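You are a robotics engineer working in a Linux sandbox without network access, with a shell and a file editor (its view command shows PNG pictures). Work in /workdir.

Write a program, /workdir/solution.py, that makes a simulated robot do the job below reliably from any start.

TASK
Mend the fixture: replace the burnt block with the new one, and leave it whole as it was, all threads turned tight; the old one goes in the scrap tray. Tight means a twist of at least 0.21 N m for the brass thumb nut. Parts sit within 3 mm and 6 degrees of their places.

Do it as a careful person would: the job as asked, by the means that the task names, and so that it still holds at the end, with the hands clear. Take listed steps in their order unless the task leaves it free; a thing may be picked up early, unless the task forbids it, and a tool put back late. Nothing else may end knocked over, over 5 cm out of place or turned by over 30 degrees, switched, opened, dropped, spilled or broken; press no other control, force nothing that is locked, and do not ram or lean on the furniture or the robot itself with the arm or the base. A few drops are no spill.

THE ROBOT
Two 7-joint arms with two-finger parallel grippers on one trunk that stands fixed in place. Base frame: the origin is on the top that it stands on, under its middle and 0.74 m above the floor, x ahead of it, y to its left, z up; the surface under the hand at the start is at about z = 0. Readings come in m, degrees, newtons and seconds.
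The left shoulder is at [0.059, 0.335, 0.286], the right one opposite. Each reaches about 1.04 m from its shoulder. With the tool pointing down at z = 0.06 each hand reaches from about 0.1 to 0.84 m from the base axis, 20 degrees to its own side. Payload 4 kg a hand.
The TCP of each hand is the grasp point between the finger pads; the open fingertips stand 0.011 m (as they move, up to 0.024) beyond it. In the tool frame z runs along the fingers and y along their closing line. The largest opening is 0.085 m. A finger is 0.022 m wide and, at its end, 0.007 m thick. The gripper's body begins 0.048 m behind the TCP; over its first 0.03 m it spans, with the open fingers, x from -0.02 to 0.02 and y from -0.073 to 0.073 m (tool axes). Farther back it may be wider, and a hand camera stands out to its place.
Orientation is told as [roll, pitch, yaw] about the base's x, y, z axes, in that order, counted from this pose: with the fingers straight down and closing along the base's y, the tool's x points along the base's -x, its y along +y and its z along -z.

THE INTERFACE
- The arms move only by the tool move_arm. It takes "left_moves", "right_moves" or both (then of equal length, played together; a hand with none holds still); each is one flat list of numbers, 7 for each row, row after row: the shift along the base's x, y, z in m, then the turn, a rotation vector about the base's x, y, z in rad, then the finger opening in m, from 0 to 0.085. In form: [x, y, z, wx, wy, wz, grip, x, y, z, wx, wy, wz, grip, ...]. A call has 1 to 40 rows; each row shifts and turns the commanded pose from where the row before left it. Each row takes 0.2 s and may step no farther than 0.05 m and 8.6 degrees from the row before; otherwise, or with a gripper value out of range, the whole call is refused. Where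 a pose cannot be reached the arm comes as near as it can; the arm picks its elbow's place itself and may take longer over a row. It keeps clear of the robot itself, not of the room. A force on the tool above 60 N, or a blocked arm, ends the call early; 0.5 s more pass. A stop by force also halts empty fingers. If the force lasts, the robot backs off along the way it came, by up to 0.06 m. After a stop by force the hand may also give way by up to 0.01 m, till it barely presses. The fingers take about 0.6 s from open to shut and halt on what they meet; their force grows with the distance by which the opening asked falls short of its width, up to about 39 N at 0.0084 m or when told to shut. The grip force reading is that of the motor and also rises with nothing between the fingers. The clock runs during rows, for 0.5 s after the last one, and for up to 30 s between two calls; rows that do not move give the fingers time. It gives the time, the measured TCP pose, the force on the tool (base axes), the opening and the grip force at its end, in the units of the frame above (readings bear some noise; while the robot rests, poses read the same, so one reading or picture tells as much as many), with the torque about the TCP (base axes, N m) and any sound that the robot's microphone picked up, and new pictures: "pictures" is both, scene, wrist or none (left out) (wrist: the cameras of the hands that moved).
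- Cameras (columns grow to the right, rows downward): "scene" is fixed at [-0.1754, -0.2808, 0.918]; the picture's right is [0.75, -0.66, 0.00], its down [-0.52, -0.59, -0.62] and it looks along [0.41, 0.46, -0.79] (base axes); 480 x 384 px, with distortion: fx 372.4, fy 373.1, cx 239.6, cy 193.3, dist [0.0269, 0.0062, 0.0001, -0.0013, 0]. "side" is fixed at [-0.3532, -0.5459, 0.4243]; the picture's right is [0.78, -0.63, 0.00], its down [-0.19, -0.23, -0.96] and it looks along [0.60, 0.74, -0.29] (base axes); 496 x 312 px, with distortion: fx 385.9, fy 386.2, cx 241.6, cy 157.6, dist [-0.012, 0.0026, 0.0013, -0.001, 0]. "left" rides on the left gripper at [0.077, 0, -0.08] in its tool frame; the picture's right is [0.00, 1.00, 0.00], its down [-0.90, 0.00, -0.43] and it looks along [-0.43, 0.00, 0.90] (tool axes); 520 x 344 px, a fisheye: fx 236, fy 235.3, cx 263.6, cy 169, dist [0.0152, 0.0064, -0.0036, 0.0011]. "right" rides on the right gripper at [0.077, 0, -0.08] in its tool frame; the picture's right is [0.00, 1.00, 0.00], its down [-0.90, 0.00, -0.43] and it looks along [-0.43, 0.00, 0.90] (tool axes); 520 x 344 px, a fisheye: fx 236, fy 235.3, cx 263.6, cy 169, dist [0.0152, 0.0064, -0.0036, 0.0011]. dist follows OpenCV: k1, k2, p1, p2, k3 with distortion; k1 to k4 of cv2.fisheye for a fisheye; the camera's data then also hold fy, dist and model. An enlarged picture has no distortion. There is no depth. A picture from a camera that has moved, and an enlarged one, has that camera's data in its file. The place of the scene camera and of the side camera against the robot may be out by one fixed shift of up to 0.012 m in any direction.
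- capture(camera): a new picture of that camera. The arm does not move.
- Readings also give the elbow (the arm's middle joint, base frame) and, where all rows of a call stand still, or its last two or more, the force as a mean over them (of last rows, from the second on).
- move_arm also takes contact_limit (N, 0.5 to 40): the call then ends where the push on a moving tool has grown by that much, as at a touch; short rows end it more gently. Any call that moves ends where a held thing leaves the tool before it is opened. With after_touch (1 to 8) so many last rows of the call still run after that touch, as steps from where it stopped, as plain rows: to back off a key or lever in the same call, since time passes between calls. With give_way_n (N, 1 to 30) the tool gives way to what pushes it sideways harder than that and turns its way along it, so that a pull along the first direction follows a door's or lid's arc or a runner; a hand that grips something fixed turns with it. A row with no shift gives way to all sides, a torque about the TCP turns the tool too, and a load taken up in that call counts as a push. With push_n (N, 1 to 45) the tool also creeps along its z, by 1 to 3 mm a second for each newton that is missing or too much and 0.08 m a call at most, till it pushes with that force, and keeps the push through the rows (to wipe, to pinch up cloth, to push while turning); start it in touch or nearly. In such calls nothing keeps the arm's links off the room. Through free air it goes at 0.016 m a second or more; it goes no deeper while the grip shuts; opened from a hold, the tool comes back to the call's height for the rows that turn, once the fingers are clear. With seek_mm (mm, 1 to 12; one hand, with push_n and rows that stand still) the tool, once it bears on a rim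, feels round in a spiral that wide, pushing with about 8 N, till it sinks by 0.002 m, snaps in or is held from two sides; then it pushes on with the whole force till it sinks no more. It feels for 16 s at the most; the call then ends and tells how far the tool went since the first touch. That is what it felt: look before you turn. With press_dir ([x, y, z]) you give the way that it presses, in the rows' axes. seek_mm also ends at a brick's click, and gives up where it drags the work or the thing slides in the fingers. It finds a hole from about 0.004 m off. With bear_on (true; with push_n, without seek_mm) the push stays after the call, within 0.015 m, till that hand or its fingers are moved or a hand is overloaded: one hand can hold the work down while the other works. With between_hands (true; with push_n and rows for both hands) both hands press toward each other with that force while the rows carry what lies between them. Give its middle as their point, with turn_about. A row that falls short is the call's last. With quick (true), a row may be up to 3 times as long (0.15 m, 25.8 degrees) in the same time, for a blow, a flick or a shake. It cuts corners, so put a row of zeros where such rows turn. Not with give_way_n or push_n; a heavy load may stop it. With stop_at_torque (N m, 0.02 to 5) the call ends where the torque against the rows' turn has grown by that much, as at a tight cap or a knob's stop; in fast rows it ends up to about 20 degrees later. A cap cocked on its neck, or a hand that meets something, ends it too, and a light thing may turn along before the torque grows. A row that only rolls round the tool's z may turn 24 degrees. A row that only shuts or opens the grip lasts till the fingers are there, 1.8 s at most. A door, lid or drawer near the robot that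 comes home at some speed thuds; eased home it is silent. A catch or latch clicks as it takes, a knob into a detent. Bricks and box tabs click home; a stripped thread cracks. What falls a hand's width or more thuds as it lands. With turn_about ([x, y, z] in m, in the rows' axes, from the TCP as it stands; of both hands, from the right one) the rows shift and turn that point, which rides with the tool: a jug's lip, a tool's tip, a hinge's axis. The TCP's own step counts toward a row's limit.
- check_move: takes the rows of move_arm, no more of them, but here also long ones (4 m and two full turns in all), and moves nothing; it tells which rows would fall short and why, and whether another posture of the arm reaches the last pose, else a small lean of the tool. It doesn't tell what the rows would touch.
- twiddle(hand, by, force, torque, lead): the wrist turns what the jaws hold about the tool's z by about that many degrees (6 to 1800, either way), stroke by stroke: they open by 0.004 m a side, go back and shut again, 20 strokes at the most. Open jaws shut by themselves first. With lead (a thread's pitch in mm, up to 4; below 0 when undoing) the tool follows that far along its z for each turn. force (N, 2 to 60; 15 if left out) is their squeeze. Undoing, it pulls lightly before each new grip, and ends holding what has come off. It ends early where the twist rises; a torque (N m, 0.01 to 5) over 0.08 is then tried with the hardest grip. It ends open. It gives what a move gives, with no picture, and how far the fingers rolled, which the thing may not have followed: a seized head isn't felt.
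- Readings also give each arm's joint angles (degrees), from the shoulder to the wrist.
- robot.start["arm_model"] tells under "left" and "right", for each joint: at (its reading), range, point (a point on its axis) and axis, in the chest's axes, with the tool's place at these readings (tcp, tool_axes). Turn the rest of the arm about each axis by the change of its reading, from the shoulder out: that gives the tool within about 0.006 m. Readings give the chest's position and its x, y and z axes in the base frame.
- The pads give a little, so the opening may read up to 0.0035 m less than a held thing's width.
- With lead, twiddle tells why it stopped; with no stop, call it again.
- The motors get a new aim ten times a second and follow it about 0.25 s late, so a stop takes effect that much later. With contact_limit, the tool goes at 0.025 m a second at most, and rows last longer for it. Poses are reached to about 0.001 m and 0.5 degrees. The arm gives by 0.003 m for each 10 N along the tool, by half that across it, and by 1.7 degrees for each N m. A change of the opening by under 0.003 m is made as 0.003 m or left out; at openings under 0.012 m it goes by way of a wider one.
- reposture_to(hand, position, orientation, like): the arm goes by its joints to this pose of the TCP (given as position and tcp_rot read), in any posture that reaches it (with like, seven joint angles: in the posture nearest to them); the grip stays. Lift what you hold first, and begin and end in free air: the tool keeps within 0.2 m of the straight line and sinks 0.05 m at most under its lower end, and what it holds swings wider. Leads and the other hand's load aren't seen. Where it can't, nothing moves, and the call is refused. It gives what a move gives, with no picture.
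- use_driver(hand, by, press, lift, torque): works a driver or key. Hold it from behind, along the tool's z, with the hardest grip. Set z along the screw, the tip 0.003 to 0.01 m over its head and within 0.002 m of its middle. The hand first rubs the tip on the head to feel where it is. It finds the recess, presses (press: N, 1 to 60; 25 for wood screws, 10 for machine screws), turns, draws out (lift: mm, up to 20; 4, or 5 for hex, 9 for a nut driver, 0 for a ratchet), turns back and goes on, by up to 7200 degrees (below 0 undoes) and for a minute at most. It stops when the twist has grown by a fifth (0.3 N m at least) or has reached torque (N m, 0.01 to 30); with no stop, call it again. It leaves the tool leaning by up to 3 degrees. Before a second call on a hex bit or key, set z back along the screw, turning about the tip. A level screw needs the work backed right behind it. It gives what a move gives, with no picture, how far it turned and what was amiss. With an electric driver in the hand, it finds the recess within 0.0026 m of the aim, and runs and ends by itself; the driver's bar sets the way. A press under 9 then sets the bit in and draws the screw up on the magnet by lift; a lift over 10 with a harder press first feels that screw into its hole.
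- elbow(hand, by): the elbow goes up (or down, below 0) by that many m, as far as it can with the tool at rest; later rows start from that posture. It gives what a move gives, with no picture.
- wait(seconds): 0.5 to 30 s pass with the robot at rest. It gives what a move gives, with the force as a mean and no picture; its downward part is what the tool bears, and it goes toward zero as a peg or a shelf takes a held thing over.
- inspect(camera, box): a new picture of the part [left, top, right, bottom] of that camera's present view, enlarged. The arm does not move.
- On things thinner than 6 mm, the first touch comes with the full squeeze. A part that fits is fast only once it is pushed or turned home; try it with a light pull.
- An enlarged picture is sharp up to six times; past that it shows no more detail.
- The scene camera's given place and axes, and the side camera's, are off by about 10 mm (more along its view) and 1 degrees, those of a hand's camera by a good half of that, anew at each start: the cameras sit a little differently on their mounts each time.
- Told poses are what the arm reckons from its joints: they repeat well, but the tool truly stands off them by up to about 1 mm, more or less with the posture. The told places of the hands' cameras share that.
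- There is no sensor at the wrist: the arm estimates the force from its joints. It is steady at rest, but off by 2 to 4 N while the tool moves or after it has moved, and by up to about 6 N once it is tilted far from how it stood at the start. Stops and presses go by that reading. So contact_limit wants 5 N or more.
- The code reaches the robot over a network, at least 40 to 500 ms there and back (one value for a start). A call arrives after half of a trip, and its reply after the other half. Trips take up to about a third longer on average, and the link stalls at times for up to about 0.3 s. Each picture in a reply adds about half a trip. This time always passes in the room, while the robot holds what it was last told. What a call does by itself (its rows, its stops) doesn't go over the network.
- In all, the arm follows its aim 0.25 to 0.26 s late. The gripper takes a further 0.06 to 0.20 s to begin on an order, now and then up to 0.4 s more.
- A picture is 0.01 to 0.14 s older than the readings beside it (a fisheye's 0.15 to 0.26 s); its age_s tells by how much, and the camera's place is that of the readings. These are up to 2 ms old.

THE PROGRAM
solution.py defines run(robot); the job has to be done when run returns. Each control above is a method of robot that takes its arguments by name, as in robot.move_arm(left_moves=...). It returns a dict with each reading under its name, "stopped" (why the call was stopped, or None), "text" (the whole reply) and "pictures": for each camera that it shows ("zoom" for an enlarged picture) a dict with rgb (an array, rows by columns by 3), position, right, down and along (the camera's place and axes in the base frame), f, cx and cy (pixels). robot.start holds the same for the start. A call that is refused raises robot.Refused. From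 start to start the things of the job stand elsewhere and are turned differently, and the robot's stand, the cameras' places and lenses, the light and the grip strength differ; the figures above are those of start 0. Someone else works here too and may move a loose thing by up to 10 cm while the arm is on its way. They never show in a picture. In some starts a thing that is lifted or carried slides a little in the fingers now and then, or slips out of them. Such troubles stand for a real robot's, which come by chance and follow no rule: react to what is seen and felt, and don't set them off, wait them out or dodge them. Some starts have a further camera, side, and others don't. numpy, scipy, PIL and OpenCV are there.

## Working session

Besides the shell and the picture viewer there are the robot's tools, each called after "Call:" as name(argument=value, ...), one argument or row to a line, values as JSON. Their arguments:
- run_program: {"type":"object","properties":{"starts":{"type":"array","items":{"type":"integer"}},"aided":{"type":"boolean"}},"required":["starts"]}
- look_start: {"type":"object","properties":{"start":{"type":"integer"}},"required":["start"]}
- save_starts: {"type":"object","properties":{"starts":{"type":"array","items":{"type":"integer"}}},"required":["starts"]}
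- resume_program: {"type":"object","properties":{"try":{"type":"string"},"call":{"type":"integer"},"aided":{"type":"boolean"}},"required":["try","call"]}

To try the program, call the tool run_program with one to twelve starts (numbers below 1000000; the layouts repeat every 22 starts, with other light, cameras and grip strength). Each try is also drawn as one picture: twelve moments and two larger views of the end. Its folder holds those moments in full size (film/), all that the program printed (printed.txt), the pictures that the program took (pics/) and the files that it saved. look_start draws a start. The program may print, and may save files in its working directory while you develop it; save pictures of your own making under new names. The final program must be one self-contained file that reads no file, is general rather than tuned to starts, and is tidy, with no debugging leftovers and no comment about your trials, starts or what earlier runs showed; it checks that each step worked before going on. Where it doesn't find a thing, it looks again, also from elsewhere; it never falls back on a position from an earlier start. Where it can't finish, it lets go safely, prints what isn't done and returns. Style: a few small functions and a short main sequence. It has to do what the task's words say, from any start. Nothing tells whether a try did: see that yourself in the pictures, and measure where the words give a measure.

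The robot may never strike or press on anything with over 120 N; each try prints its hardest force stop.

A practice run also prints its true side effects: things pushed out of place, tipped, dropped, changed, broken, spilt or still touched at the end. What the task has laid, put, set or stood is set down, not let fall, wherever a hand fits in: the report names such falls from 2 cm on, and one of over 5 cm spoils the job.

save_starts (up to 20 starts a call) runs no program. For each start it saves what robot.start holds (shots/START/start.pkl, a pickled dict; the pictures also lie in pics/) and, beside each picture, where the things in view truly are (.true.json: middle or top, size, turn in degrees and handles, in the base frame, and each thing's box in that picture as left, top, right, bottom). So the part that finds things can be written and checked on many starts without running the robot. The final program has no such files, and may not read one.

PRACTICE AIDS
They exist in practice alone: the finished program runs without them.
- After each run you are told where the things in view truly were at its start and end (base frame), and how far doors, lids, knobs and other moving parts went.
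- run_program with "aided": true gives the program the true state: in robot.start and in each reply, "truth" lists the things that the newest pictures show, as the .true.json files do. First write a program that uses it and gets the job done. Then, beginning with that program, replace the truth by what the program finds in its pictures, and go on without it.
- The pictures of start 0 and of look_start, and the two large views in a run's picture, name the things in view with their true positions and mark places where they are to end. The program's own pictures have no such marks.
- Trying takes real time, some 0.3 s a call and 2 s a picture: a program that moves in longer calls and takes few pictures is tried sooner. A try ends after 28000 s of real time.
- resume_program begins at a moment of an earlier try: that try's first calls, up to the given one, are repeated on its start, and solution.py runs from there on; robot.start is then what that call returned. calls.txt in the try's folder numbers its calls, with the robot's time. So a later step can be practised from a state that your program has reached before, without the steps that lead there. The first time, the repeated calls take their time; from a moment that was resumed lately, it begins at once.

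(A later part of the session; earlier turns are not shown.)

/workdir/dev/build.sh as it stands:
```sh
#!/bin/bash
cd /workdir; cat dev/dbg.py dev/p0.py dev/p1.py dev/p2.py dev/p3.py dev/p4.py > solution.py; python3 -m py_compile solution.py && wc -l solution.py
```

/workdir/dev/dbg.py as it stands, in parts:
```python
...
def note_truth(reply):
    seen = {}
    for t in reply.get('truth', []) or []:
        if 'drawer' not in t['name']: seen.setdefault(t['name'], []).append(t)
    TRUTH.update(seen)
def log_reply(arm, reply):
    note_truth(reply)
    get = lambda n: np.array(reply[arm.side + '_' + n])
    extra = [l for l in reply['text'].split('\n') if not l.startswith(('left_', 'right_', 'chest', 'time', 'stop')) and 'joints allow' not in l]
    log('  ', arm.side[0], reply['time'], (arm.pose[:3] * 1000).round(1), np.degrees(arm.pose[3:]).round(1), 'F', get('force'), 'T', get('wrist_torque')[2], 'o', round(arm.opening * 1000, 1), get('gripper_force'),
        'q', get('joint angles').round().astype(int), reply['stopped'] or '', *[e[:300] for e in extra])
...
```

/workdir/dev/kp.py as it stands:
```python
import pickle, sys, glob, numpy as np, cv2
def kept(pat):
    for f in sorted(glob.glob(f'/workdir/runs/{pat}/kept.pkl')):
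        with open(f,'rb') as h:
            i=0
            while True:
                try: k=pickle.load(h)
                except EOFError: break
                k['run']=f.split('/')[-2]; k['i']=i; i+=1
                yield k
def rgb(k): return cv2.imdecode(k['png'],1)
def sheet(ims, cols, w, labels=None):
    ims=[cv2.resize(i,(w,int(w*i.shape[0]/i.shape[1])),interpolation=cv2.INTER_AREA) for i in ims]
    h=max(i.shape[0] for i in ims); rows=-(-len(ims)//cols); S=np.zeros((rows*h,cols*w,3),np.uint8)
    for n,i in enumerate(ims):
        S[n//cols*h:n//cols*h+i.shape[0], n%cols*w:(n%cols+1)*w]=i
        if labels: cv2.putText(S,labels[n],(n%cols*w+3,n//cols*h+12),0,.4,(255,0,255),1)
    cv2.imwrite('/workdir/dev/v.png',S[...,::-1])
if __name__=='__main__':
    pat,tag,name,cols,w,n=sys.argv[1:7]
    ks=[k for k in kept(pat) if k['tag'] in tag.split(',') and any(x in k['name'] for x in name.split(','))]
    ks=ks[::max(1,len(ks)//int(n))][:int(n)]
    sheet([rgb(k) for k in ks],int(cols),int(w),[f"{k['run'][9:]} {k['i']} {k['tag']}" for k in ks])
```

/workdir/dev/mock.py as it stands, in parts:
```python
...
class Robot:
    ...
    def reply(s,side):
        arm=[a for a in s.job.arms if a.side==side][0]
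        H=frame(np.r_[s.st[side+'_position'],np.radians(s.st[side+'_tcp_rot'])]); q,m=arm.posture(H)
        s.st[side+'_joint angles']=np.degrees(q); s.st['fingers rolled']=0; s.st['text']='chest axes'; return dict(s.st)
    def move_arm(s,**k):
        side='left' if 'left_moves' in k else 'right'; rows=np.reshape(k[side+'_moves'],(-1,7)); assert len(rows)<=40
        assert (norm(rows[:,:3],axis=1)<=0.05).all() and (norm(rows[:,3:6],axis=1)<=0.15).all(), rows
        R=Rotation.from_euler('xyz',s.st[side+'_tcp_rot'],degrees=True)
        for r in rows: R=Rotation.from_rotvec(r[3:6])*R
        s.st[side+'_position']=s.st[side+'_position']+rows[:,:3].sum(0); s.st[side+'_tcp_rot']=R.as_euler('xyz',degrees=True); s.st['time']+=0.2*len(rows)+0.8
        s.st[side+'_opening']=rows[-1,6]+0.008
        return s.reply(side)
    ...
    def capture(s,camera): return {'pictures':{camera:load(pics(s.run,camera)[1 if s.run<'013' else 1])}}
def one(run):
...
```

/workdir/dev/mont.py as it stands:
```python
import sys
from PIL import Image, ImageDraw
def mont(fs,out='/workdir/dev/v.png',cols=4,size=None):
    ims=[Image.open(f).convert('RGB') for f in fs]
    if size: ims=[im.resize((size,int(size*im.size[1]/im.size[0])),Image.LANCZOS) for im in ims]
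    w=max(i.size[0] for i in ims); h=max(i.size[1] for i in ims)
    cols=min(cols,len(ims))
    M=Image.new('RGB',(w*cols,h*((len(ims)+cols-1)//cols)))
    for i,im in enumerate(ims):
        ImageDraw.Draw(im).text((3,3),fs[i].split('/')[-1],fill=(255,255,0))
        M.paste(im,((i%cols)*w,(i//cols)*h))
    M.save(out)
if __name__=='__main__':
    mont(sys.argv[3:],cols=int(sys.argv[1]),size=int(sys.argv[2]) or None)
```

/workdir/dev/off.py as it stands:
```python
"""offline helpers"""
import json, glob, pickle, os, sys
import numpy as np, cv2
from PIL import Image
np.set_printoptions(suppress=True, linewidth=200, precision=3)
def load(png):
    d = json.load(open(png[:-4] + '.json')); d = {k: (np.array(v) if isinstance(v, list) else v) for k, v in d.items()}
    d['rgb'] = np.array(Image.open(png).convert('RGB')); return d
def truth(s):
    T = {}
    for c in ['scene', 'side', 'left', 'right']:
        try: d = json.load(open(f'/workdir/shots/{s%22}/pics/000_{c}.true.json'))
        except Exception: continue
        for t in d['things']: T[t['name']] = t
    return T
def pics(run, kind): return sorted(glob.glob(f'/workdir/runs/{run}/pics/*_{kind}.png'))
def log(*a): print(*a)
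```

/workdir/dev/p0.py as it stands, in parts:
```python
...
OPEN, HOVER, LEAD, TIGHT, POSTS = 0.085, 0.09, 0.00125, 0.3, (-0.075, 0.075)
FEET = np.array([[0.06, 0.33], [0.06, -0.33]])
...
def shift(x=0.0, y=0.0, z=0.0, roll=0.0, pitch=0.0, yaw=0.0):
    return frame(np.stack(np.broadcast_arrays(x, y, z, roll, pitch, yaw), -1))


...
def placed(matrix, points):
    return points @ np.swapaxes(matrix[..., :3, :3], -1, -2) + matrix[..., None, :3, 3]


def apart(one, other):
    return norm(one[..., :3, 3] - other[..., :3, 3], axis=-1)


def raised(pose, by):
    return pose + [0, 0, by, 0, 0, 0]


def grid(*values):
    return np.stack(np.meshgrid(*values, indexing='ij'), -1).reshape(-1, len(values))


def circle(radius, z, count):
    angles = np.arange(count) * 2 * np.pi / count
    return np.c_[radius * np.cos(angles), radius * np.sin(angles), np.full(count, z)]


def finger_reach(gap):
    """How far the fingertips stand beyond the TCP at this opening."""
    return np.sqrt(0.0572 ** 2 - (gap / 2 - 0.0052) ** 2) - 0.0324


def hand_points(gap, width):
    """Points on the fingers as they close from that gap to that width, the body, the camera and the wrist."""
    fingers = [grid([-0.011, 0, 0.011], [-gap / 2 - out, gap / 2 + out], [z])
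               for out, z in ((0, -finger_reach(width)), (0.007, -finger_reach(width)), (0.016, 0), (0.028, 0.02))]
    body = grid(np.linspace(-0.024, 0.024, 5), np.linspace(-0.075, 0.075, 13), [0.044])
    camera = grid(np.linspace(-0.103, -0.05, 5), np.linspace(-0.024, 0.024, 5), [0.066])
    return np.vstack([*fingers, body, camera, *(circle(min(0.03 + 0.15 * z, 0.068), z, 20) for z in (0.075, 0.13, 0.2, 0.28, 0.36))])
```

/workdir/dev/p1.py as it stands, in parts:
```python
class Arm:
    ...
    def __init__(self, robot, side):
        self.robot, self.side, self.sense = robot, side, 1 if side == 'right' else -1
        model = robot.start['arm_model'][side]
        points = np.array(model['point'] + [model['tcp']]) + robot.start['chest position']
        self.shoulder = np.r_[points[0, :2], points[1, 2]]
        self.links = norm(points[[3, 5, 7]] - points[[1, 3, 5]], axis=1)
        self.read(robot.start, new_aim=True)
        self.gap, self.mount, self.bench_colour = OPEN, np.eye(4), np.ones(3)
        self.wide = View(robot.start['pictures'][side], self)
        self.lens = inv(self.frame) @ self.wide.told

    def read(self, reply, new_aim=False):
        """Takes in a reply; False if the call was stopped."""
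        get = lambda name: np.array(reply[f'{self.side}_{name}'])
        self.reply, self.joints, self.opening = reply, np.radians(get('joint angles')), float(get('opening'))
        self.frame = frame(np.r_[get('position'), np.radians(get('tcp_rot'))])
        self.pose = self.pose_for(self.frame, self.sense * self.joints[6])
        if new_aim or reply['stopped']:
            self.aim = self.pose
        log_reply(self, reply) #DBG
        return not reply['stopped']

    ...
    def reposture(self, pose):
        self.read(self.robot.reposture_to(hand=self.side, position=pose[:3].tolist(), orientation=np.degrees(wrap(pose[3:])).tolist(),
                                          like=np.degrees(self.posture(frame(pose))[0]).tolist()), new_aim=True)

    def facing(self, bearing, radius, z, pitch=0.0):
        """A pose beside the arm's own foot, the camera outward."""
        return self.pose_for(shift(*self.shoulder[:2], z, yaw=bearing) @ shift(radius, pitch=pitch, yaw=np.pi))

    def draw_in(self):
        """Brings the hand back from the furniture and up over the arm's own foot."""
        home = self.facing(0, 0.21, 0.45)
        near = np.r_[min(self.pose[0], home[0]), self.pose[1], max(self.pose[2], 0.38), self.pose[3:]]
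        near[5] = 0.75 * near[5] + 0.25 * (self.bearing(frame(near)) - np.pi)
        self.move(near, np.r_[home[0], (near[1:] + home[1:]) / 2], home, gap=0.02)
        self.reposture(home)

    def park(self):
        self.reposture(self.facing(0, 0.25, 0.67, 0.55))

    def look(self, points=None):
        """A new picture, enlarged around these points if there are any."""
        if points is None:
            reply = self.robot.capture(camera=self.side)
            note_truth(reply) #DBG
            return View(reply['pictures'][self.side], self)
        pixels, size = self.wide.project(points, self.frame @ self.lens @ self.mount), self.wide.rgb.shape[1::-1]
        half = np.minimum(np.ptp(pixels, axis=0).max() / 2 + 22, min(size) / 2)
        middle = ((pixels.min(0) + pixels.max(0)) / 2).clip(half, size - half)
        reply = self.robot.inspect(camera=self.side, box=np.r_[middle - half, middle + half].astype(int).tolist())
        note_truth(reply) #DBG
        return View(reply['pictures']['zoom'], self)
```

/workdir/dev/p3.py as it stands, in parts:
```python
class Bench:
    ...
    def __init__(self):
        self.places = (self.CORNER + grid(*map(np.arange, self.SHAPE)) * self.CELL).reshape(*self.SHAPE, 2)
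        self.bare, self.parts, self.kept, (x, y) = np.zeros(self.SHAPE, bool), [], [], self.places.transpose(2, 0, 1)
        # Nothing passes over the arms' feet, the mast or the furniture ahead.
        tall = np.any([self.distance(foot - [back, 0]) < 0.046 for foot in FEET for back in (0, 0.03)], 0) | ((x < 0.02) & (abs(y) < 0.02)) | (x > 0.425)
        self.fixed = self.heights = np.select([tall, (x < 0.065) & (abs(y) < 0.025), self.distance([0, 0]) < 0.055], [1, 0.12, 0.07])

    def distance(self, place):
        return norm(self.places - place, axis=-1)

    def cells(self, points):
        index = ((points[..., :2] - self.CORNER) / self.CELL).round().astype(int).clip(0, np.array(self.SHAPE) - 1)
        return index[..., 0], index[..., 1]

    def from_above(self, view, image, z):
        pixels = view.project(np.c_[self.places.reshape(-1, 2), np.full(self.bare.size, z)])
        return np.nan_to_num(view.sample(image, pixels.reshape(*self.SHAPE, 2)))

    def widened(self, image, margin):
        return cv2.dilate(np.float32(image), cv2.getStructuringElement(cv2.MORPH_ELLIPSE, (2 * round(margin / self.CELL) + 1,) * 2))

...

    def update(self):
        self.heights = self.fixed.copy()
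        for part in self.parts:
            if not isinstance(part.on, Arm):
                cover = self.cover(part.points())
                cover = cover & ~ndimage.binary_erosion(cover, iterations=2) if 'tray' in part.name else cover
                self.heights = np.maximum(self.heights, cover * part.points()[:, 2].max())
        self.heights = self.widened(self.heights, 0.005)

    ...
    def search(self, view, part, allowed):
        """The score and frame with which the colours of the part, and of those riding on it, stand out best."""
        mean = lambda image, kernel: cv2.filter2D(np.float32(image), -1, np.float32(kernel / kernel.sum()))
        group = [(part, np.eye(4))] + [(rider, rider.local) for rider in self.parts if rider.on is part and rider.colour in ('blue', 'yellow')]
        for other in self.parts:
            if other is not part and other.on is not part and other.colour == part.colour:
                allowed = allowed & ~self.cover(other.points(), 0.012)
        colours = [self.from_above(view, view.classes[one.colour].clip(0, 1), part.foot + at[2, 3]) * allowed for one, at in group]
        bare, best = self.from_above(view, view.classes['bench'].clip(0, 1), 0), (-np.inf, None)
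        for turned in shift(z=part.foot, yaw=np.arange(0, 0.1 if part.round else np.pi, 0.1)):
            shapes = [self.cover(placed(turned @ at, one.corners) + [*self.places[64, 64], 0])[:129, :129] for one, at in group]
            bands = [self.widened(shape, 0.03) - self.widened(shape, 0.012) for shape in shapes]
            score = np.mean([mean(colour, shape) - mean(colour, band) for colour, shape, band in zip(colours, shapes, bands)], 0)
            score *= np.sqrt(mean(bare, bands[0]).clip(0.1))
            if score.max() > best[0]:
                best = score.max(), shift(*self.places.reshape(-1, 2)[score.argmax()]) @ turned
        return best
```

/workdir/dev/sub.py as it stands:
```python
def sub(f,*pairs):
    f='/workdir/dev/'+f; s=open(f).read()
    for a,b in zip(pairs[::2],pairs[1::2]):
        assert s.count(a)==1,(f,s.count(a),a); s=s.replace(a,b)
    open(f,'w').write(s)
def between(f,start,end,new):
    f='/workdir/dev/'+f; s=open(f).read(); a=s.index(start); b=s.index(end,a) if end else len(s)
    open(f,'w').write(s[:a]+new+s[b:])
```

```bash
cd /workdir; cat dev/mock.py; ls runs/016_start1/pics | head -8
```

```text
import sys,time,types; sys.path.insert(0,'/workdir/dev')
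from off import *
from multiprocessing import Pool
LOG=[]
def log(*a): LOG.append(' '.join(map(str,a)))
def log_reply(*a): pass
def note_truth(*a): pass
def log_part(*a): pass
def keep(*a): pass
for f in ('p0','p1','p2','p3','p4'): exec(open(f'/workdir/dev/{f}.py').read())
class Robot:
    class Refused(Exception): pass
    def __init__(s,run,start):
        s.start=pickle.load(open(f'/workdir/shots/{start%22}/start.pkl','rb')); s.st=dict(s.start); s.run=run; s.job=None
    def reply(s,side):
        arm=[a for a in s.job.arms if a.side==side][0]
        H=frame(np.r_[s.st[side+'_position'],np.radians(s.st[side+'_tcp_rot'])]); q,m=arm.posture(H)
        s.st[side+'_joint angles']=np.degrees(q); s.st['fingers rolled']=0; s.st['text']='chest axes'; return dict(s.st)
    def move_arm(s,**k):
        side='left' if 'left_moves' in k else 'right'; rows=np.reshape(k[side+'_moves'],(-1,7)); assert len(rows)<=40
        assert (norm(rows[:,:3],axis=1)<=0.05).all() and (norm(rows[:,3:6],axis=1)<=0.15).all(), rows
        R=Rotation.from_euler('xyz',s.st[side+'_tcp_rot'],degrees=True)
        for r in rows: R=Rotation.from_rotvec(r[3:6])*R
        s.st[side+'_position']=s.st[side+'_position']+rows[:,:3].sum(0); s.st[side+'_tcp_rot']=R.as_euler('xyz',degrees=True); s.st['time']+=0.2*len(rows)+0.8
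        s.st[side+'_opening']=rows[-1,6]+0.008
        return s.reply(side)
    def reposture_to(s,hand,position,orientation,like):
        s.st[hand+'_position']=np.array(position); s.st[hand+'_tcp_rot']=orientation; s.st['time']+=5; return s.reply(hand)
    def twiddle(s,hand,**k): return s.reply(hand)
    def capture(s,camera): return {'pictures':{camera:load(pics(s.run,camera)[1 if s.run<'013' else 1])}}
def one(run):
    start=int(run.split('start')[1]); LOG.clear(); r=Robot(run,start); T=truth(start); t0=time.time(); errs=[]
    init=Job.__init__
    def init2(self,robot): init(self,robot); robot.job=self
    def calibrate(self):
        for part,name in ((self.tray,'scrap tray'),(self.base,'fixture base'),(self.new,'new block')):
            t=T[name]; c=t.get('centre',t.get('top')); errs.append(f"{norm(part.frame[:2,3]-c[:2])*1000:.0f}/{(np.degrees(pose_of(part.frame)[5])-t['yaw']+90)%180-90:.0f}")
            part.note(shift(c[0],c[1],part.foot,yaw=np.radians(t['yaw'])))
        self.travel(self.main,self.upright(self.main,self.base.frame@shift(z=0.19),0),OPEN)
    look=Arm.look
    Job.__init__=init2; Job.calibrate=calibrate; Job.locate=lambda s,p:True
    Arm.look=lambda s,points=None: look(s) if points is None else types.SimpleNamespace(fit=lambda p,at,*a,**k:(at,1))
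    import io,contextlib,traceback
    out=io.StringIO()
    with contextlib.redirect_stdout(out):
        try: globals()['run'](r)
        except Exception as e: print(repr(e)[:100],[(f.name,f.lineno) for f in traceback.extract_tb(e.__traceback__)][-3:])
    b=r.job.bench; b.update(); im=np.dstack([np.clip(b.heights/0.15,0,1)*255,b.bare*120,(b.heights>0)*90]).astype(np.uint8)[::-1,::-1][20:260,20:620]; Image.fromarray(im).save(f'/tmp/mock{start:02d}.png')
    open(f'/tmp/mock{start}.txt','w').write('\n'.join(LOG))
    plans=[l.split() for l in LOG if l.startswith('plan')]
    return f"{start} {errs} {[l for l in LOG if l.startswith('main')][0][:7]} plans {len(plans)} {out.getvalue().strip()} cpu {time.time()-t0:.0f}"
if __name__=='__main__':
    runs=[os.path.basename(d) for a in sys.argv[1:] for d in sorted(glob.glob('/workdir/runs/'+a))]
    with Pool(2,maxtasksperchild=1) as p:
        for o in p.imap(one,runs): print(o)
000_left.json
000_left.png
000_right.json
000_right.png
000_scene.json
000_scene.png
000_side.json
000_side.png
```

```bash
cd /workdir; python3 dev/mock.py '016_start1' '016_start7' '016_start8' '016_start4' '016_start12' '016_start13'; ls runs/016_start1/pics/*.png | head -8; python3 dev/mont.py 2 600 /tmp/mock01.png $(ls runs/016_start1/pics/*left.png | sed -n 2p) /tmp/mock07.png /tmp/mock08.png /tmp/mock04.png /tmp/mock12.png
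```

```text
1 ['8/2', '12/-1', '18/8'] main le plans 7 Not done: the nest plate could not be moved cpu 12
7 ['11/2', '13/1', '10/-2'] main le plans 7 Not done: the nest plate could not be moved cpu 13
8 ['8/2', '4/1', '7/-6'] main le plans 9 Not done: the new block could not be moved cpu 13
4 ['9/-2', '1/-3', '9/-3'] main le plans 18 done 924.8000000000015 cpu 16
12 ['6/2', '4/1', '4/0'] main ri plans 16 done 903.8000000000012 cpu 15
13 ['7/2', '8/3', '7/3'] main ri plans 16 done 902.600000000001 cpu 14
runs/016_start1/pics/000_left.png
runs/016_start1/pics/000_right.png
runs/016_start1/pics/000_scene.png
runs/016_start1/pics/000_side.png
runs/016_start1/pics/004_left.png
runs/016_start1/pics/009_right.png
runs/016_start1/pics/016_zoom.png
runs/016_start1/pics/019_zoom.png
```

View /workdir/dev/v.png

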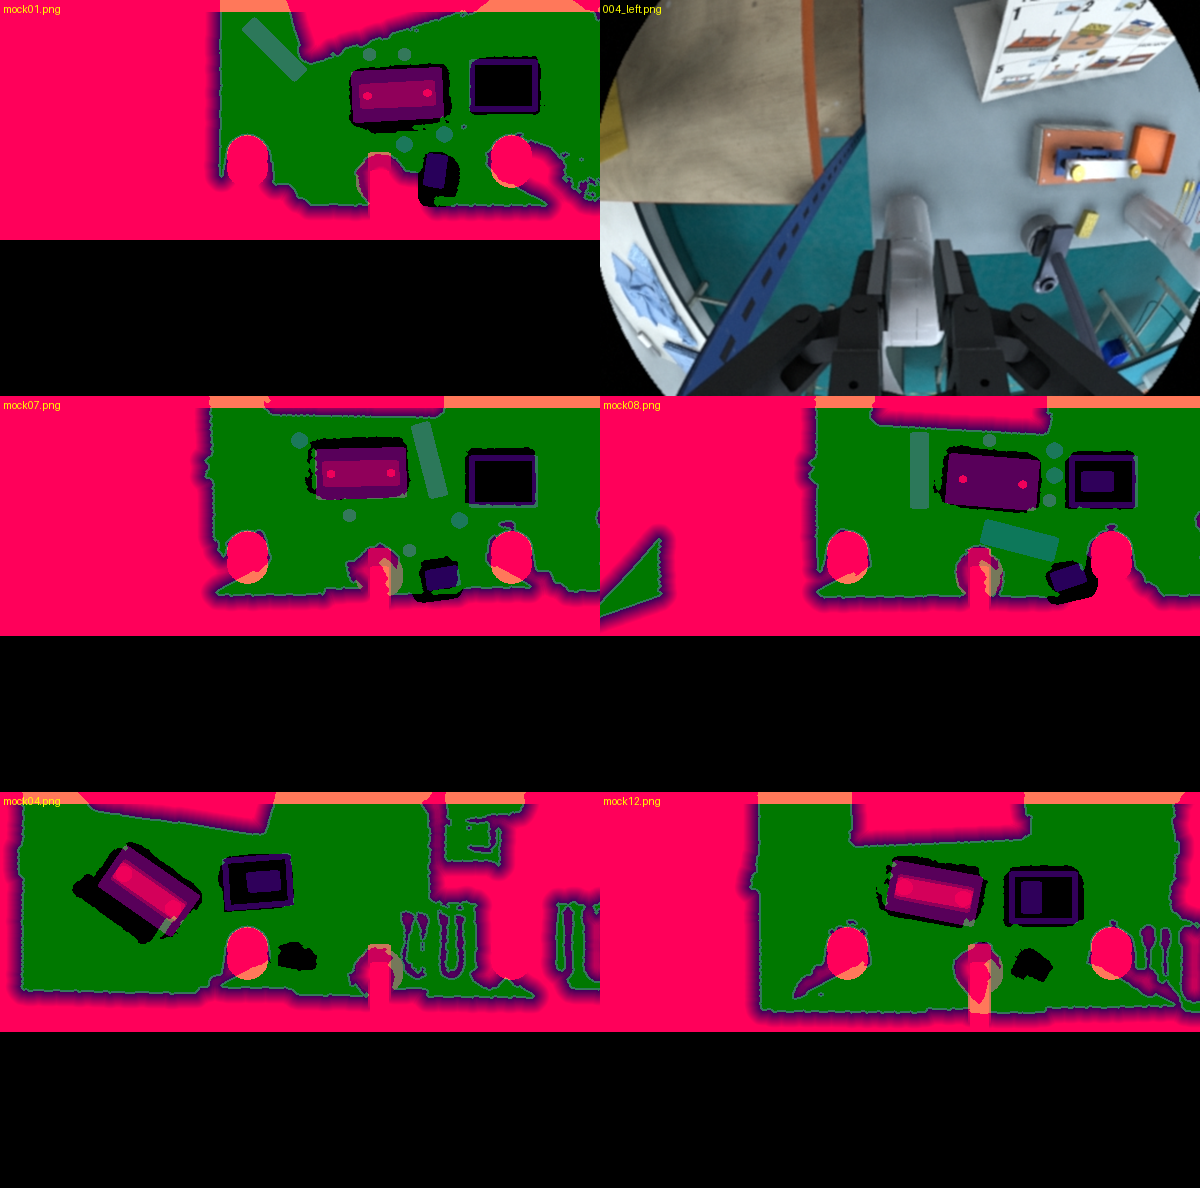

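```bash
cd /workdir; grep -B10 -A3 "fingers missed" runs/016_start2/log.txt | cut -c1-330 | sed 's/  */ /g'; python3 - <<'E'
import sys; sys.path.insert(0,'dev')
from kp import *
ks=[k for k in kept('016_start2') if k['name']=='spacer'][-14:]
ks=[k for k in kept('016_start2') if k['name']=='spacer']
i=[n for n,k in enumerate(ks) if k['tag']=='trouble'][0]
ks=ks[i-1:i+1]
k5=[k for k in kept('016_start5') if k['tag']=='trouble'][:1]+[k for k in kept('016_start0') if k['tag']=='trouble'][:1]
sheet([rgb(k) for k in ks+k5],4,380,[f"{k['run'][9:]} {k['i']} {k['tag']}" for k in ks+k5])
E
```

```text
 l 580.4 [280. 742.4 127. ] [ 0.2 -14.9 -134.8] F [ 1.3 -1.3 1.6] T -0.09 o 44.1 0.0 q [-63 42 -6 81 8 72 10] 
locate spacer [276.2 738.2 15.9] 109.3 true-est [-0.2 0.8 -0.9] yaw 0.7 tilt 0 0.84
 l 581.7 [280.1 742.3 69.3] [ 0.2 -15. -138.3] F [ 0.8 -0.6 1.6] T -0.18 o 44.1 0.2 q [-63 47 -7 84 10 64 10] 
 l 582.7 [281.5 742.6 69.9] [ 0.2 -15. -138.2] F [ 0.7 -0.9 1.5] T -0.07 o 44.1 0.0 q [-63 47 -7 84 10 64 10] 
 l 583.6 [281.2 743.1 69.9] [ 0.2 -15. -138.2] F [ 0.9 -1.2 1.5] T -0.2 o 44.1 0.1 q [-63 47 -7 84 10 64 10] 
 l 585.7 [280.2 741.4 33.1] [ -0.1 -14.8 -138.1] F [ 0.1 -0.8 0.5] T 0.0 o 44.1 0.0 q [-63 50 -6 86 10 59 10] 
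 l 586.6 [281. 741.8 32.9] [ -0.1 -14.7 -138.1] F [ 0.4 -1.1 0.6] T -0.09 o 44.1 0.0 q [-63 50 -6 86 10 59 10] 
 l 587.6 [280.5 743. 33.2] [ -0.1 -14.7 -138.1] F [ 0.7 -1.2 0.2] T -0.06 o 44.1 0.1 q [-63 50 -6 85 10 59 10] 
 l 588.6 [280.4 742.6 34.1] [ -0.1 -14.7 -138.1] F [ 0.8 -1.3 0.5] T 0.04 o 44.1 0.1 q [-63 50 -6 85 10 59 10] 
 l 589.8 [280.6 742.4 34. ] [ -0.1 -14.7 -138.1] F [ 1. -0.7 0.3] T -0.04 o 11.0 0.1 q [-63 50 -6 85 10 59 10] 
TROUBLE the fingers missed the spacer
trouble spacer [276.2 738.2 15.9] 109.3 true-est [-60.2 -56.2 -6.9] yaw 21.7 tilt 90
 l 590.9 [280.6 742.4 33.9] [ -0.1 -14.7 -138.1] F [ 1. -0.7 0.3] T -0.04 o 44.1 0.0 q [-63 50 -6 85 10 59 10] 
 l 592.1 [280.7 741.8 104.4] [ -0.1 -14.6 -138.1] F [ 0.4 -0.4 2.3] T -0.09 o 44.1 0.0 q [-63 44 -6 83 9 68 11] 
```

View /workdir/dev/v.png

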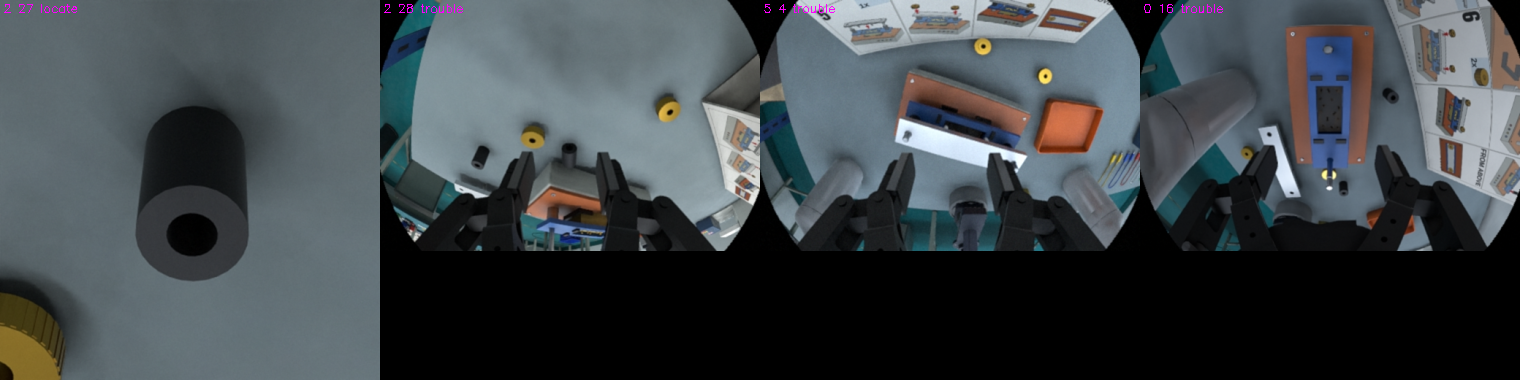

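```bash
cd /workdir; grep -n -E " 5(79|8[0-9])\.[0-9]" runs/016_start2/calls.txt | cut -c1-110; cat dev/e8.py | head -20
```

```text
252:252 580.4 s move_arm
253:253 580.4 s inspect
254:254 581.7 s move_arm
255:255 582.7 s move_arm
256:256 583.6 s move_arm
257:257 585.7 s move_arm
258:258 586.6 s move_arm
259:259 587.6 s move_arm
260:260 588.6 s move_arm
261:261 589.8 s move_arm
import re
def run(robot):
    arms = [Arm(robot, s) for s in ('left', 'right')]
    for a in arms: a.draw_in()
    for a in arms: a.park()
    log('parked', arms[1].reply['right_elbow'])
    a = arms[0]; a.reposture(a.facing(-1.2, 0.3, 0.27))
    first = True
    def probe(name, centre, direction, z, yaw, gap=0.064, pitch=0.0, far=0.21):
        nonlocal first
        d = np.array([np.cos(direction), np.sin(direction)]); rs = np.arange(far, 0.055, -0.005)
        ps = [a.pose_for(shift(*(centre + r * d), z, pitch=pitch, yaw=yaw)) for r in rs]
        if abs(a.posture(frame(ps[8]))[0][6]) > 3.0: return '--'
        a.gap = gap; top = ps[0].copy(); top[2] = 0.27; top[3:5] = 0
        via = top.copy(); via[:2] = (0.22, top[1] / 2)
        n = len(a.rows([via, top, ps[0]], 0.6, 2.5)) // 7
        rows = a.rows([via, top, *ps], 0.6, 2.5)[:280]
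        t = robot.check_move(left_moves=rows)['text']
        if first: log(t[:500]); first = False
        m = re.findall(r'rows? (\d+)', t) if 'fall short' in t else []
```

```bash
cd /workdir; cat > solution.py <<'E'
import numpy as np
def run(robot):
    def see(tag):
        r = robot.capture(camera='left')
        print(tag, r['time'], r['left_position'], [(t['centre'], t['tilt']) for t in r['truth'] if t['name'] == 'black spacer'])
    g = 0.044
    see('hover')
    robot.move_arm(left_moves=[0,0,-0.029,0,0,-0.03,g, 0,0,-0.029,0,0,-0.03,g]+[0]*6+[g]); see('low')
    robot.move_arm(left_moves=[0,0,-0.018,0,0,0,g], contact_limit=12); see('half')
    robot.move_arm(left_moves=[0,0,-0.018,0,0,0,g], contact_limit=12); see('down')
    robot.move_arm(left_moves=[0]*6+[0.011]); see('shut')
E
```

```text
(no output)
```

Call:
resume_program(
  try="016_start2",
  call=253,
  aided=true,
)

```text
start 2: the program crashed; ended at 581 s after 1 calls; force stops 0; side effects: none; picture: runs/017_start2/film.png
truly, at the start (base frame, m): fixture base middle [0.151, 0.572, 0.071], turned -79.0 degrees; new block middle [0.293, 0.425, 0.015], turned 60.0 degrees; blue nest plate middle [0.151, 0.572, 0.083], turned -79.0 degrees; black spacer middle [0.137, 0.645, 0.1], turned -79.0 degrees; black spacer middle [0.166, 0.498, 0.1], turned -79.0 degrees; press bar middle [0.151, 0.572, 0.112], turned -79.0 degrees; brass thumb nut middle [0.137, 0.645, 0.133], turned -79.0 degrees; brass thumb nut middle [0.166, 0.498, 0.133], turned -79.0 degrees; burnt block middle [0.151, 0.572, 0.067], turned -79.0 degrees; scrap tray top [0.095, 0.174, 0.004], turned 96.0 degrees; bottom right small parts cabinet drawer middle [0.565, 0.154, 0.339], slid to 0.0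 (shut 0.0, open 0.125); third right small parts cabinet drawer middle [0.565, 0.154, 0.412], slid to 0.0 (shut 0.0, open 0.125); second right small parts cabinet drawer middle [0.565, 0.154, 0.485], slid to 0.0 (shut 0.0, open 0.125); bottom third small parts cabinet drawer middle [0.565, 0.251, 0.339], slid to 0.0 (shut 0.0, open 0.125); third third small parts cabinet drawer middle [0.565, 0.251, 0.412], slid to 0.0 (shut 0.0, open 0.125); top right small parts cabinet drawer middle [0.565, 0.154, 0.558], slid to 0.0 (shut 0.0, open 0.125)
truly, at the end (base frame, m): fixture base middle [0.151, 0.572, 0.071], turned -79.0 degrees; new block middle [0.151, 0.571, 0.067], turned 101.0 degrees; blue nest plate middle [0.151, 0.572, 0.083], turned -79.0 degrees; black spacer middle [0.126, 0.776, 0.015], turned -68.0 degrees; black spacer middle [0.276, 0.739, 0.015], turned -70.0 degrees; press bar middle [0.013, 0.702, 0.013], turned -75.0 degrees; brass thumb nut middle [0.213, 0.738, 0.008], turned -179.0 degrees; brass thumb nut middle [0.351, 0.65, 0.008], turned -159.0 degrees; burnt block middle [0.084, 0.164, 0.019], turned 127.0 degrees; scrap tray top [0.095, 0.174, 0.004], turned 96.0 degrees; leaflet middle [0.483, 0.404, 0.133], turned -92.0 degrees
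truly, parts that move: bottom right small parts cabinet drawer slides from 0 (shut) to 125 (open) mm: 0 at the start, 0 to 0 on the way, 0 at the end; third right small parts cabinet drawer slides from 0 (shut) to 125 (open) mm: 0 at the start, 0 to 0 on the way, 0 at the end; second right small parts cabinet drawer slides from 0 (shut) to 125 (open) mm: 0 at the start, 0 to 0 on the way, 0 at the end; bottom third small parts cabinet drawer slides from 0 (shut) to 125 (open) mm: 0 at the start, 0 to 0 on the way, 0 at the end; third third small parts cabinet drawer slides from 0 (shut) to 125 (open) mm: 0 at the start, 0 to 0 on the way, 0 at the end; top right small parts cabinet drawer slides from 0 (shut) to 125 (open) mm: 0 at the start, 0 to 0 on the way, 0 at the end; second second small parts cabinet drawer slides from 0 (shut) to 125 (open) mm: 0 at the start, 0 to 0 on the way, 0 at the end; third second small parts cabinet drawer slides from 0 (shut) to 125 (open) mm: 0 at the start, 0 to 0 on the way, 0 at the end
Traceback (most recent call last):
  File "solution.py", line 7, in run
    see('hover')
    ~~~^^^^^^^^^
  File "solution.py", line 5, in see
    print(tag, r['time'], r['left_position'], [(t['centre'], t['tilt']) for t in r['truth'] if t['name'] == 'black spacer'])
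               ~^^^^^^^^
KeyError: 'time'
```

```bash
cd /workdir; sed -i "s/r\['time'\], r\['left_position'\], //" solution.py
```

```text
(no output)
```

Call:
resume_program(
  try="016_start2",
  call=253,
  aided=true,
)

```text
start 2: the program ran to its end; ended at 586 s after 9 calls; force stops 0; side effects: none; picture: runs/018_start2/film.png
truly, at the start (base frame, m): fixture base middle [0.151, 0.572, 0.071], turned -79.0 degrees; new block middle [0.293, 0.425, 0.015], turned 60.0 degrees; blue nest plate middle [0.151, 0.572, 0.083], turned -79.0 degrees; black spacer middle [0.137, 0.645, 0.1], turned -79.0 degrees; black spacer middle [0.166, 0.498, 0.1], turned -79.0 degrees; press bar middle [0.151, 0.572, 0.112], turned -79.0 degrees; brass thumb nut middle [0.137, 0.645, 0.133], turned -79.0 degrees; brass thumb nut middle [0.166, 0.498, 0.133], turned -79.0 degrees; burnt block middle [0.151, 0.572, 0.067], turned -79.0 degrees; scrap tray top [0.095, 0.174, 0.004], turned 96.0 degrees; bottom right small parts cabinet drawer middle [0.565, 0.154, 0.339], slid to 0.0 (shut 0.0, open 0.125); third right small parts cabinet drawer middle [0.565, 0.154, 0.412], slid to 0.0 (shut 0.0, open 0.125); second right small parts cabinet drawer middle [0.565, 0.154, 0.485], slid to 0.0 (shut 0.0, open 0.125); bottom third small parts cabinet drawer middle [0.565, 0.251, 0.339], slid to 0.0 (shut 0.0, open 0.125); third third small parts cabinet drawer middle [0.565, 0.251, 0.412], slid to 0.0 (shut 0.0, open 0.125); top right small parts cabinet drawer middle [0.565, 0.154, 0.558], slid to 0.0 (shut 0.0, open 0.125)
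truly, at the end (base frame, m): fixture base middle [0.151, 0.572, 0.071], turned -79.0 degrees; new block middle [0.151, 0.571, 0.067], turned 101.0 degrees; blue nest plate middle [0.151, 0.572, 0.083], turned -79.0 degrees; black spacer middle [0.126, 0.776, 0.015], turned -68.0 degrees; black spacer middle [0.216, 0.682, 0.009], turned -49.0 degrees; press bar middle [0.013, 0.702, 0.013], turned -75.0 degrees; brass thumb nut middle [0.213, 0.738, 0.008], turned -179.0 degrees; brass thumb nut middle [0.351, 0.65, 0.008], turned -159.0 degrees; burnt block middle [0.084, 0.164, 0.019], turned 127.0 degrees; scrap tray top [0.095, 0.174, 0.004], turned 96.0 degrees; leaflet middle [0.483, 0.404, 0.133], turned -92.0 degrees
truly, parts that move: bottom right small parts cabinet drawer slides from 0 (shut) to 125 (open) mm: 0 at the start, 0 to 0 on the way, 0 at the end; third right small parts cabinet drawer slides from 0 (shut) to 125 (open) mm: 0 at the start, 0 to 0 on the way, 0 at the end; second right small parts cabinet drawer slides from 0 (shut) to 125 (open) mm: 0 at the start, 0 to 0 on the way, 0 at the end; bottom third small parts cabinet drawer slides from 0 (shut) to 125 (open) mm: 0 at the start, 0 to 0 on the way, 0 at the end; third third small parts cabinet drawer slides from 0 (shut) to 125 (open) mm: 0 at the start, 0 to 0 on the way, 0 at the end; top right small parts cabinet drawer slides from 0 (shut) to 125 (open) mm: 0 at the start, 0 to 0 on the way, 0 at the end
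hover [([0.126, 0.776, 0.015], 0), ([0.276, 0.739, 0.015], 0)]
low [([0.126, 0.776, 0.015], 0), ([0.217, 0.683, 0.009], 90)]
half [([0.126, 0.776, 0.015], 0), ([0.216, 0.682, 0.009], 90)]
down [([0.126, 0.776, 0.015], 0), ([0.216, 0.682, 0.009], 90)]
shut [([0.126, 0.776, 0.015], 0), ([0.216, 0.682, 0.009], 90)]
```

```bash
cd /workdir; mkdir -p dev/old3; cp dev/p?.py dev/dbg.py dev/mock.py dev/old3/; cat dev/sub.py; cat dev/off.py
python3 - <<'E'
import sys; sys.path.insert(0,'dev')
from sub import *
sub('dev/p0.py','0.03 + 0.15 * z, 0.068','0.03 + 0.15 * z, 0.06',
 "def raised(pose, by):", "def lean(matrix):\n    return np.arccos(matrix[..., 2, 2].clip(-1, 1))\n\n\ndef raised(pose, by):")
sub('dev/p1.py',"        log_reply(self, reply) #DBG\n","",
"""            reply = self.robot.capture(camera=self.side)
            note_truth(reply) #DBG
            return View(reply['pictures'][self.side], self)
""","""            return View(self.robot.capture(camera=self.side)['pictures'][self.side], self)
""","        note_truth(reply) #DBG\n","",
"home = self.facing(0, 0.21, 0.45)","home = self.home",
"        self.lens = inv(self.frame) @ self.wide.told\n","        self.lens, self.home = inv(self.frame) @ self.wide.told, self.facing(0, 0.19, 0.45)\n",
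"""        self.reposture(self.facing(0, 0.25, 0.67, 0.55))
""","""        self.reposture(self.facing(0, 0.25, 0.67, 0.55))

    def door(self, toward):
        \"\"\"The pose by which the arm passes between its home and the work.\"\"\"
        bearing = self.bearing(toward)
        return self.facing(np.sign(bearing) * np.clip(abs(bearing), 0.8, 1.2), 0.22, 0.28)
""")
E
cat > dev/p2.py <<'E'


class Part:
    """A box or a cylinder. Its frame rests `foot` above the bench, or as one of `tipped` (height, roll, pitch) tells.
    The fingertips reach `depth` beyond that frame, and the part goes `entry` deep onto the fixture, into its `seat`."""

    def __init__(self, name, colour, size, foot, tipped=(), seat=None, depth=0.0, entry=0.0):
        self.name, self.colour, self.round, self.seat, self.entry = name, colour, size[0] == size[1], seat, entry
        self.width, self.gap, half = size[1], min(size[1] + 0.024, OPEN), np.array(size) / 2
        self.on, self.local, self.lost = None, shift(x=9), False
        rim = circle(half[0], 0, 32) if self.round else grid([-half[0], half[0]], [-half[1], half[1]], [0])
        self.corners = np.vstack([rim + [0, 0, half[2]], rim - [0, 0, half[2]]])
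        self.solid = grid(*(np.linspace(-h, h, int(h / 0.006) + 2) for h in half[:2]), [-foot, half[2]])
        self.lies = [shift(z=z, roll=np.radians(roll), pitch=np.radians(pitch)) for z, roll, pitch in [(foot, 0, 0), *tipped]]
        # The turns that leave it looking the same, and the frames of the hand that take it across its width.
        self.turns = shift(yaw=np.arange(0, 6.28, np.pi / 8 if self.round else np.pi))
        if name == 'spacer':
            self.turns = np.vstack([self.turns, self.turns @ shift(pitch=np.pi)])
        self.shallow, pitch = grid([0, 0.003, 0.006], np.arange(24) * np.pi / 12).T
        self.holds = shift(pitch=pitch) @ shift(z=finger_reach(self.width) - depth + 0.0077 * abs(np.sin(2 * pitch)) + self.shallow)

    @property
    def frame(self):
        return self.local if self.on is None else self.on.frame @ self.local

    def note(self, at, on=None):
        """Notes where the part is, and on what it rides."""
        self.on, self.local, self.lost = on, at if on is None else inv(on.frame) @ at, False

    def points(self):
        return placed(self.frame, self.corners)

    def fit(self, views, at, free=(0, 1, 5), reach=0.008):
        """The frame near this one that suits the pictures best, and the share of the outline that is then seen."""
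        def moved(values):
            change = np.zeros(6)
            change[list(free)] = values
            return shift(*at[:3, 3]) @ frame(change) @ shift(*-at[:3, 3]) @ at

        def residue(values):
            return np.concatenate([edge[3] * view.misfit(edge, moved(values)) for view, edge in edges] + [0.003 * values])

        for far in (reach, reach / 2, 0.002, 0.001):
            edges = [(view, view.edges(self, at, far)) for view in views]
            at = moved(optimize.least_squares(residue, np.zeros(len(free)), loss='cauchy', f_scale=far / 4, x_scale=0.01, gtol=1e-14).x)
        return at, np.mean([edge[3] * (abs(view.misfit(edge, at)) < 0.0007) for view, edge in edges])


E
sed -n '/^class View/,/return ((self.project/p' dev/old3/p2.py >> dev/p2.py
python3 - <<'E'
import sys; sys.path.insert(0,'/workdir/dev')
from sub import *
f='/workdir/dev/p3.py'
sub(f,"""        # Nothing passes over the arms' feet, the mast or the furniture ahead.
        tall = np.any([self.distance(foot - [back, 0]) < 0.046 for foot in FEET for back in (0, 0.03)], 0) | ((x < 0.02) & (abs(y) < 0.02)) | (x > 0.425)
        self.fixed = self.heights = np.select([tall, (x < 0.065) & (abs(y) < 0.025), self.distance([0, 0]) < 0.055], [1, 0.12, 0.07])
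""","""        # Nothing passes over the arms' feet or the mast, and the hand is wary of coming near them.
        tall = np.any([self.distance(foot - [back, 0]) < 0.052 for foot in FEET for back in (0, 0.03)], 0) | ((x < 0.026) & (abs(y) < 0.026))
        self.fixed = np.select([tall, (x < 0.065) & (abs(y) < 0.025), self.distance([0, 0]) < 0.055], [1, 0.12, 0.07])
        self.wary = self.widened(tall, 0.035)
""",
"np.full(self.bare.size, z)]","np.broadcast_to(z, self.SHAPE).ravel()]")
between(f,"    def update(self):","ZZZ" if 0 else "        return best\n",'''    def tops(self, parts):
        """How high these parts stand, cell by cell."""
        tops = np.zeros(self.SHAPE)
        for part in parts:
            cover = self.cover(part.points()) * part.points()[:, 2].max()
            if 'tray' in part.name:
                cover[ndimage.binary_erosion(cover, iterations=2)] = 0.004
            tops = np.maximum(tops, cover)
        return tops

    def update(self):
        self.heights = self.widened(np.maximum(self.fixed, self.tops(part for part in self.parts if not isinstance(part.on, Arm))), 0.005)

    def room(self, points):
        """How far these points, as a group, stand above what lies under them; -1 among the furniture on the wall."""
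        furniture = (points[..., 0] > 0.38) & (points[..., 2] > 0.28)
        return np.where(furniture, -1, points[..., 2] - self.heights[self.cells(points)]).min(-1)

    def spots(self, part):
        """Frames on bare bench where the part lies well away from all else, the nearest first."""
        taken = [other.points() for other in self.parts if other is not part] + [points for width, points in self.kept if width != part.width]
        taken = np.any([self.cover(points, 0.015) for points in taken], 0)
        room = ndimage.distance_transform_edt(self.bare & ~taken & (self.fixed == 0)) * self.CELL
        places = self.places[::6, ::6][room[::6, ::6] > part.width / 2 + 0.012]
        spots = shift(*places.T[..., None], yaw=np.arange(0, 0.1 if part.round else 3.1, np.pi / 12)).reshape(-1, 4, 4)
        spots = spots[room[self.cells(placed(spots, part.solid))].min(-1) > 0.012]
        return spots[np.argsort(apart(spots, part.frame))]

    def search(self, views, part, lie, reach):
        """The score and frame, within reach of where it was, with which the part and its riders stand out best."""
        mean = lambda image, kernel: cv2.filter2D(np.float32(image), -1, np.float32(kernel / kernel.sum()))
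        shown = lambda colour, z: np.mean([self.from_above(view, view.classes[colour].clip(0, 1), z) for view in views], 0)
        group = [(part, np.eye(4))] + [(rider, rider.local) for rider in self.parts if rider.on is part and rider.colour in ('blue', 'yellow')]
        others = [other for other in self.parts if part not in (other, other.on)]
        allowed = (self.distance(part.frame[:2, 3]) < reach) & (self.fixed < 0.07)
        for other in others:
            allowed &= ~(self.cover(other.points(), 0.005) & (other.colour == part.colour))
        floor, best = self.tops(others), (-np.inf, None)
        colours = [shown(one.colour, floor + lie[2, 3] + at[2, 3]) * allowed for one, at in group]
        bare = np.maximum(shown('bench', 0), floor > 0)
        for turned in shift(yaw=np.arange(0, 0.1 if part.round and abs(lie[2, 2]) > 0.9 else np.pi, 0.1)) @ lie:
            shapes = [self.cover(placed(turned @ at, one.corners) + [*self.places[64, 64], 0])[:129, :129] for one, at in group]
            bands = [self.widened(shape, 0.03) - self.widened(shape, 0.012) for shape in shapes]
            score = np.mean([mean(colour, shape) - mean(colour, band) for colour, shape, band in zip(colours, shapes, bands)], 0)
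            score *= np.sqrt(mean(bare, bands[0]).clip(0.1))
            if score.max() > best[0]:
                best = score.max(), shift(*self.places.reshape(-1, 2)[score.argmax()], floor.flat[score.argmax()]) @ turned
''')
E
tail -5 dev/p3.py
```

```text
def sub(f,*pairs):
    f='/workdir/dev/'+f; s=open(f).read()
    for a,b in zip(pairs[::2],pairs[1::2]):
        assert s.count(a)==1,(f,s.count(a),a); s=s.replace(a,b)
    open(f,'w').write(s)
def between(f,start,end,new):
    f='/workdir/dev/'+f; s=open(f).read(); a=s.index(start); b=s.index(end,a) if end else len(s)
    open(f,'w').write(s[:a]+new+s[b:])
"""offline helpers"""
import json, glob, pickle, os, sys
import numpy as np, cv2
from PIL import Image
np.set_printoptions(suppress=True, linewidth=200, precision=3)
def load(png):
    d = json.load(open(png[:-4] + '.json')); d = {k: (np.array(v) if isinstance(v, list) else v) for k, v in d.items()}
    d['rgb'] = np.array(Image.open(png).convert('RGB')); return d
def truth(s):
    T = {}
    for c in ['scene', 'side', 'left', 'right']:
        try: d = json.load(open(f'/workdir/shots/{s%22}/pics/000_{c}.true.json'))
        except Exception: continue
        for t in d['things']: T[t['name']] = t
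    return T
def pics(run, kind): return sorted(glob.glob(f'/workdir/runs/{run}/pics/*_{kind}.png'))
def log(*a): print(*a)
            score = np.mean([mean(colour, shape) - mean(colour, band) for colour, shape, band in zip(colours, shapes, bands)], 0)
            score *= np.sqrt(mean(bare, bands[0]).clip(0.1))
            if score.max() > best[0]:
                best = score.max(), shift(*self.places.reshape(-1, 2)[score.argmax()]) @ turned
        return bestTraceback (most recent call last):
  File "<stdin>", line 3, in <module>
  File "/workdir/dev/sub.py", line 2, in sub
    f='/workdir/dev/'+f; s=open(f).read()
                           ~~~~^^^
FileNotFoundError: [Errno 2] No such file or directory: '/workdir/dev/dev/p0.py'
Traceback (most recent call last):
  File "<stdin>", line 4, in <module>
  File "/workdir/dev/sub.py", line 2, in sub
    f='/workdir/dev/'+f; s=open(f).read()
                           ~~~~^^^
FileNotFoundError: [Errno 2] No such file or directory: '/workdir/dev//workdir/dev/p3.py'
```

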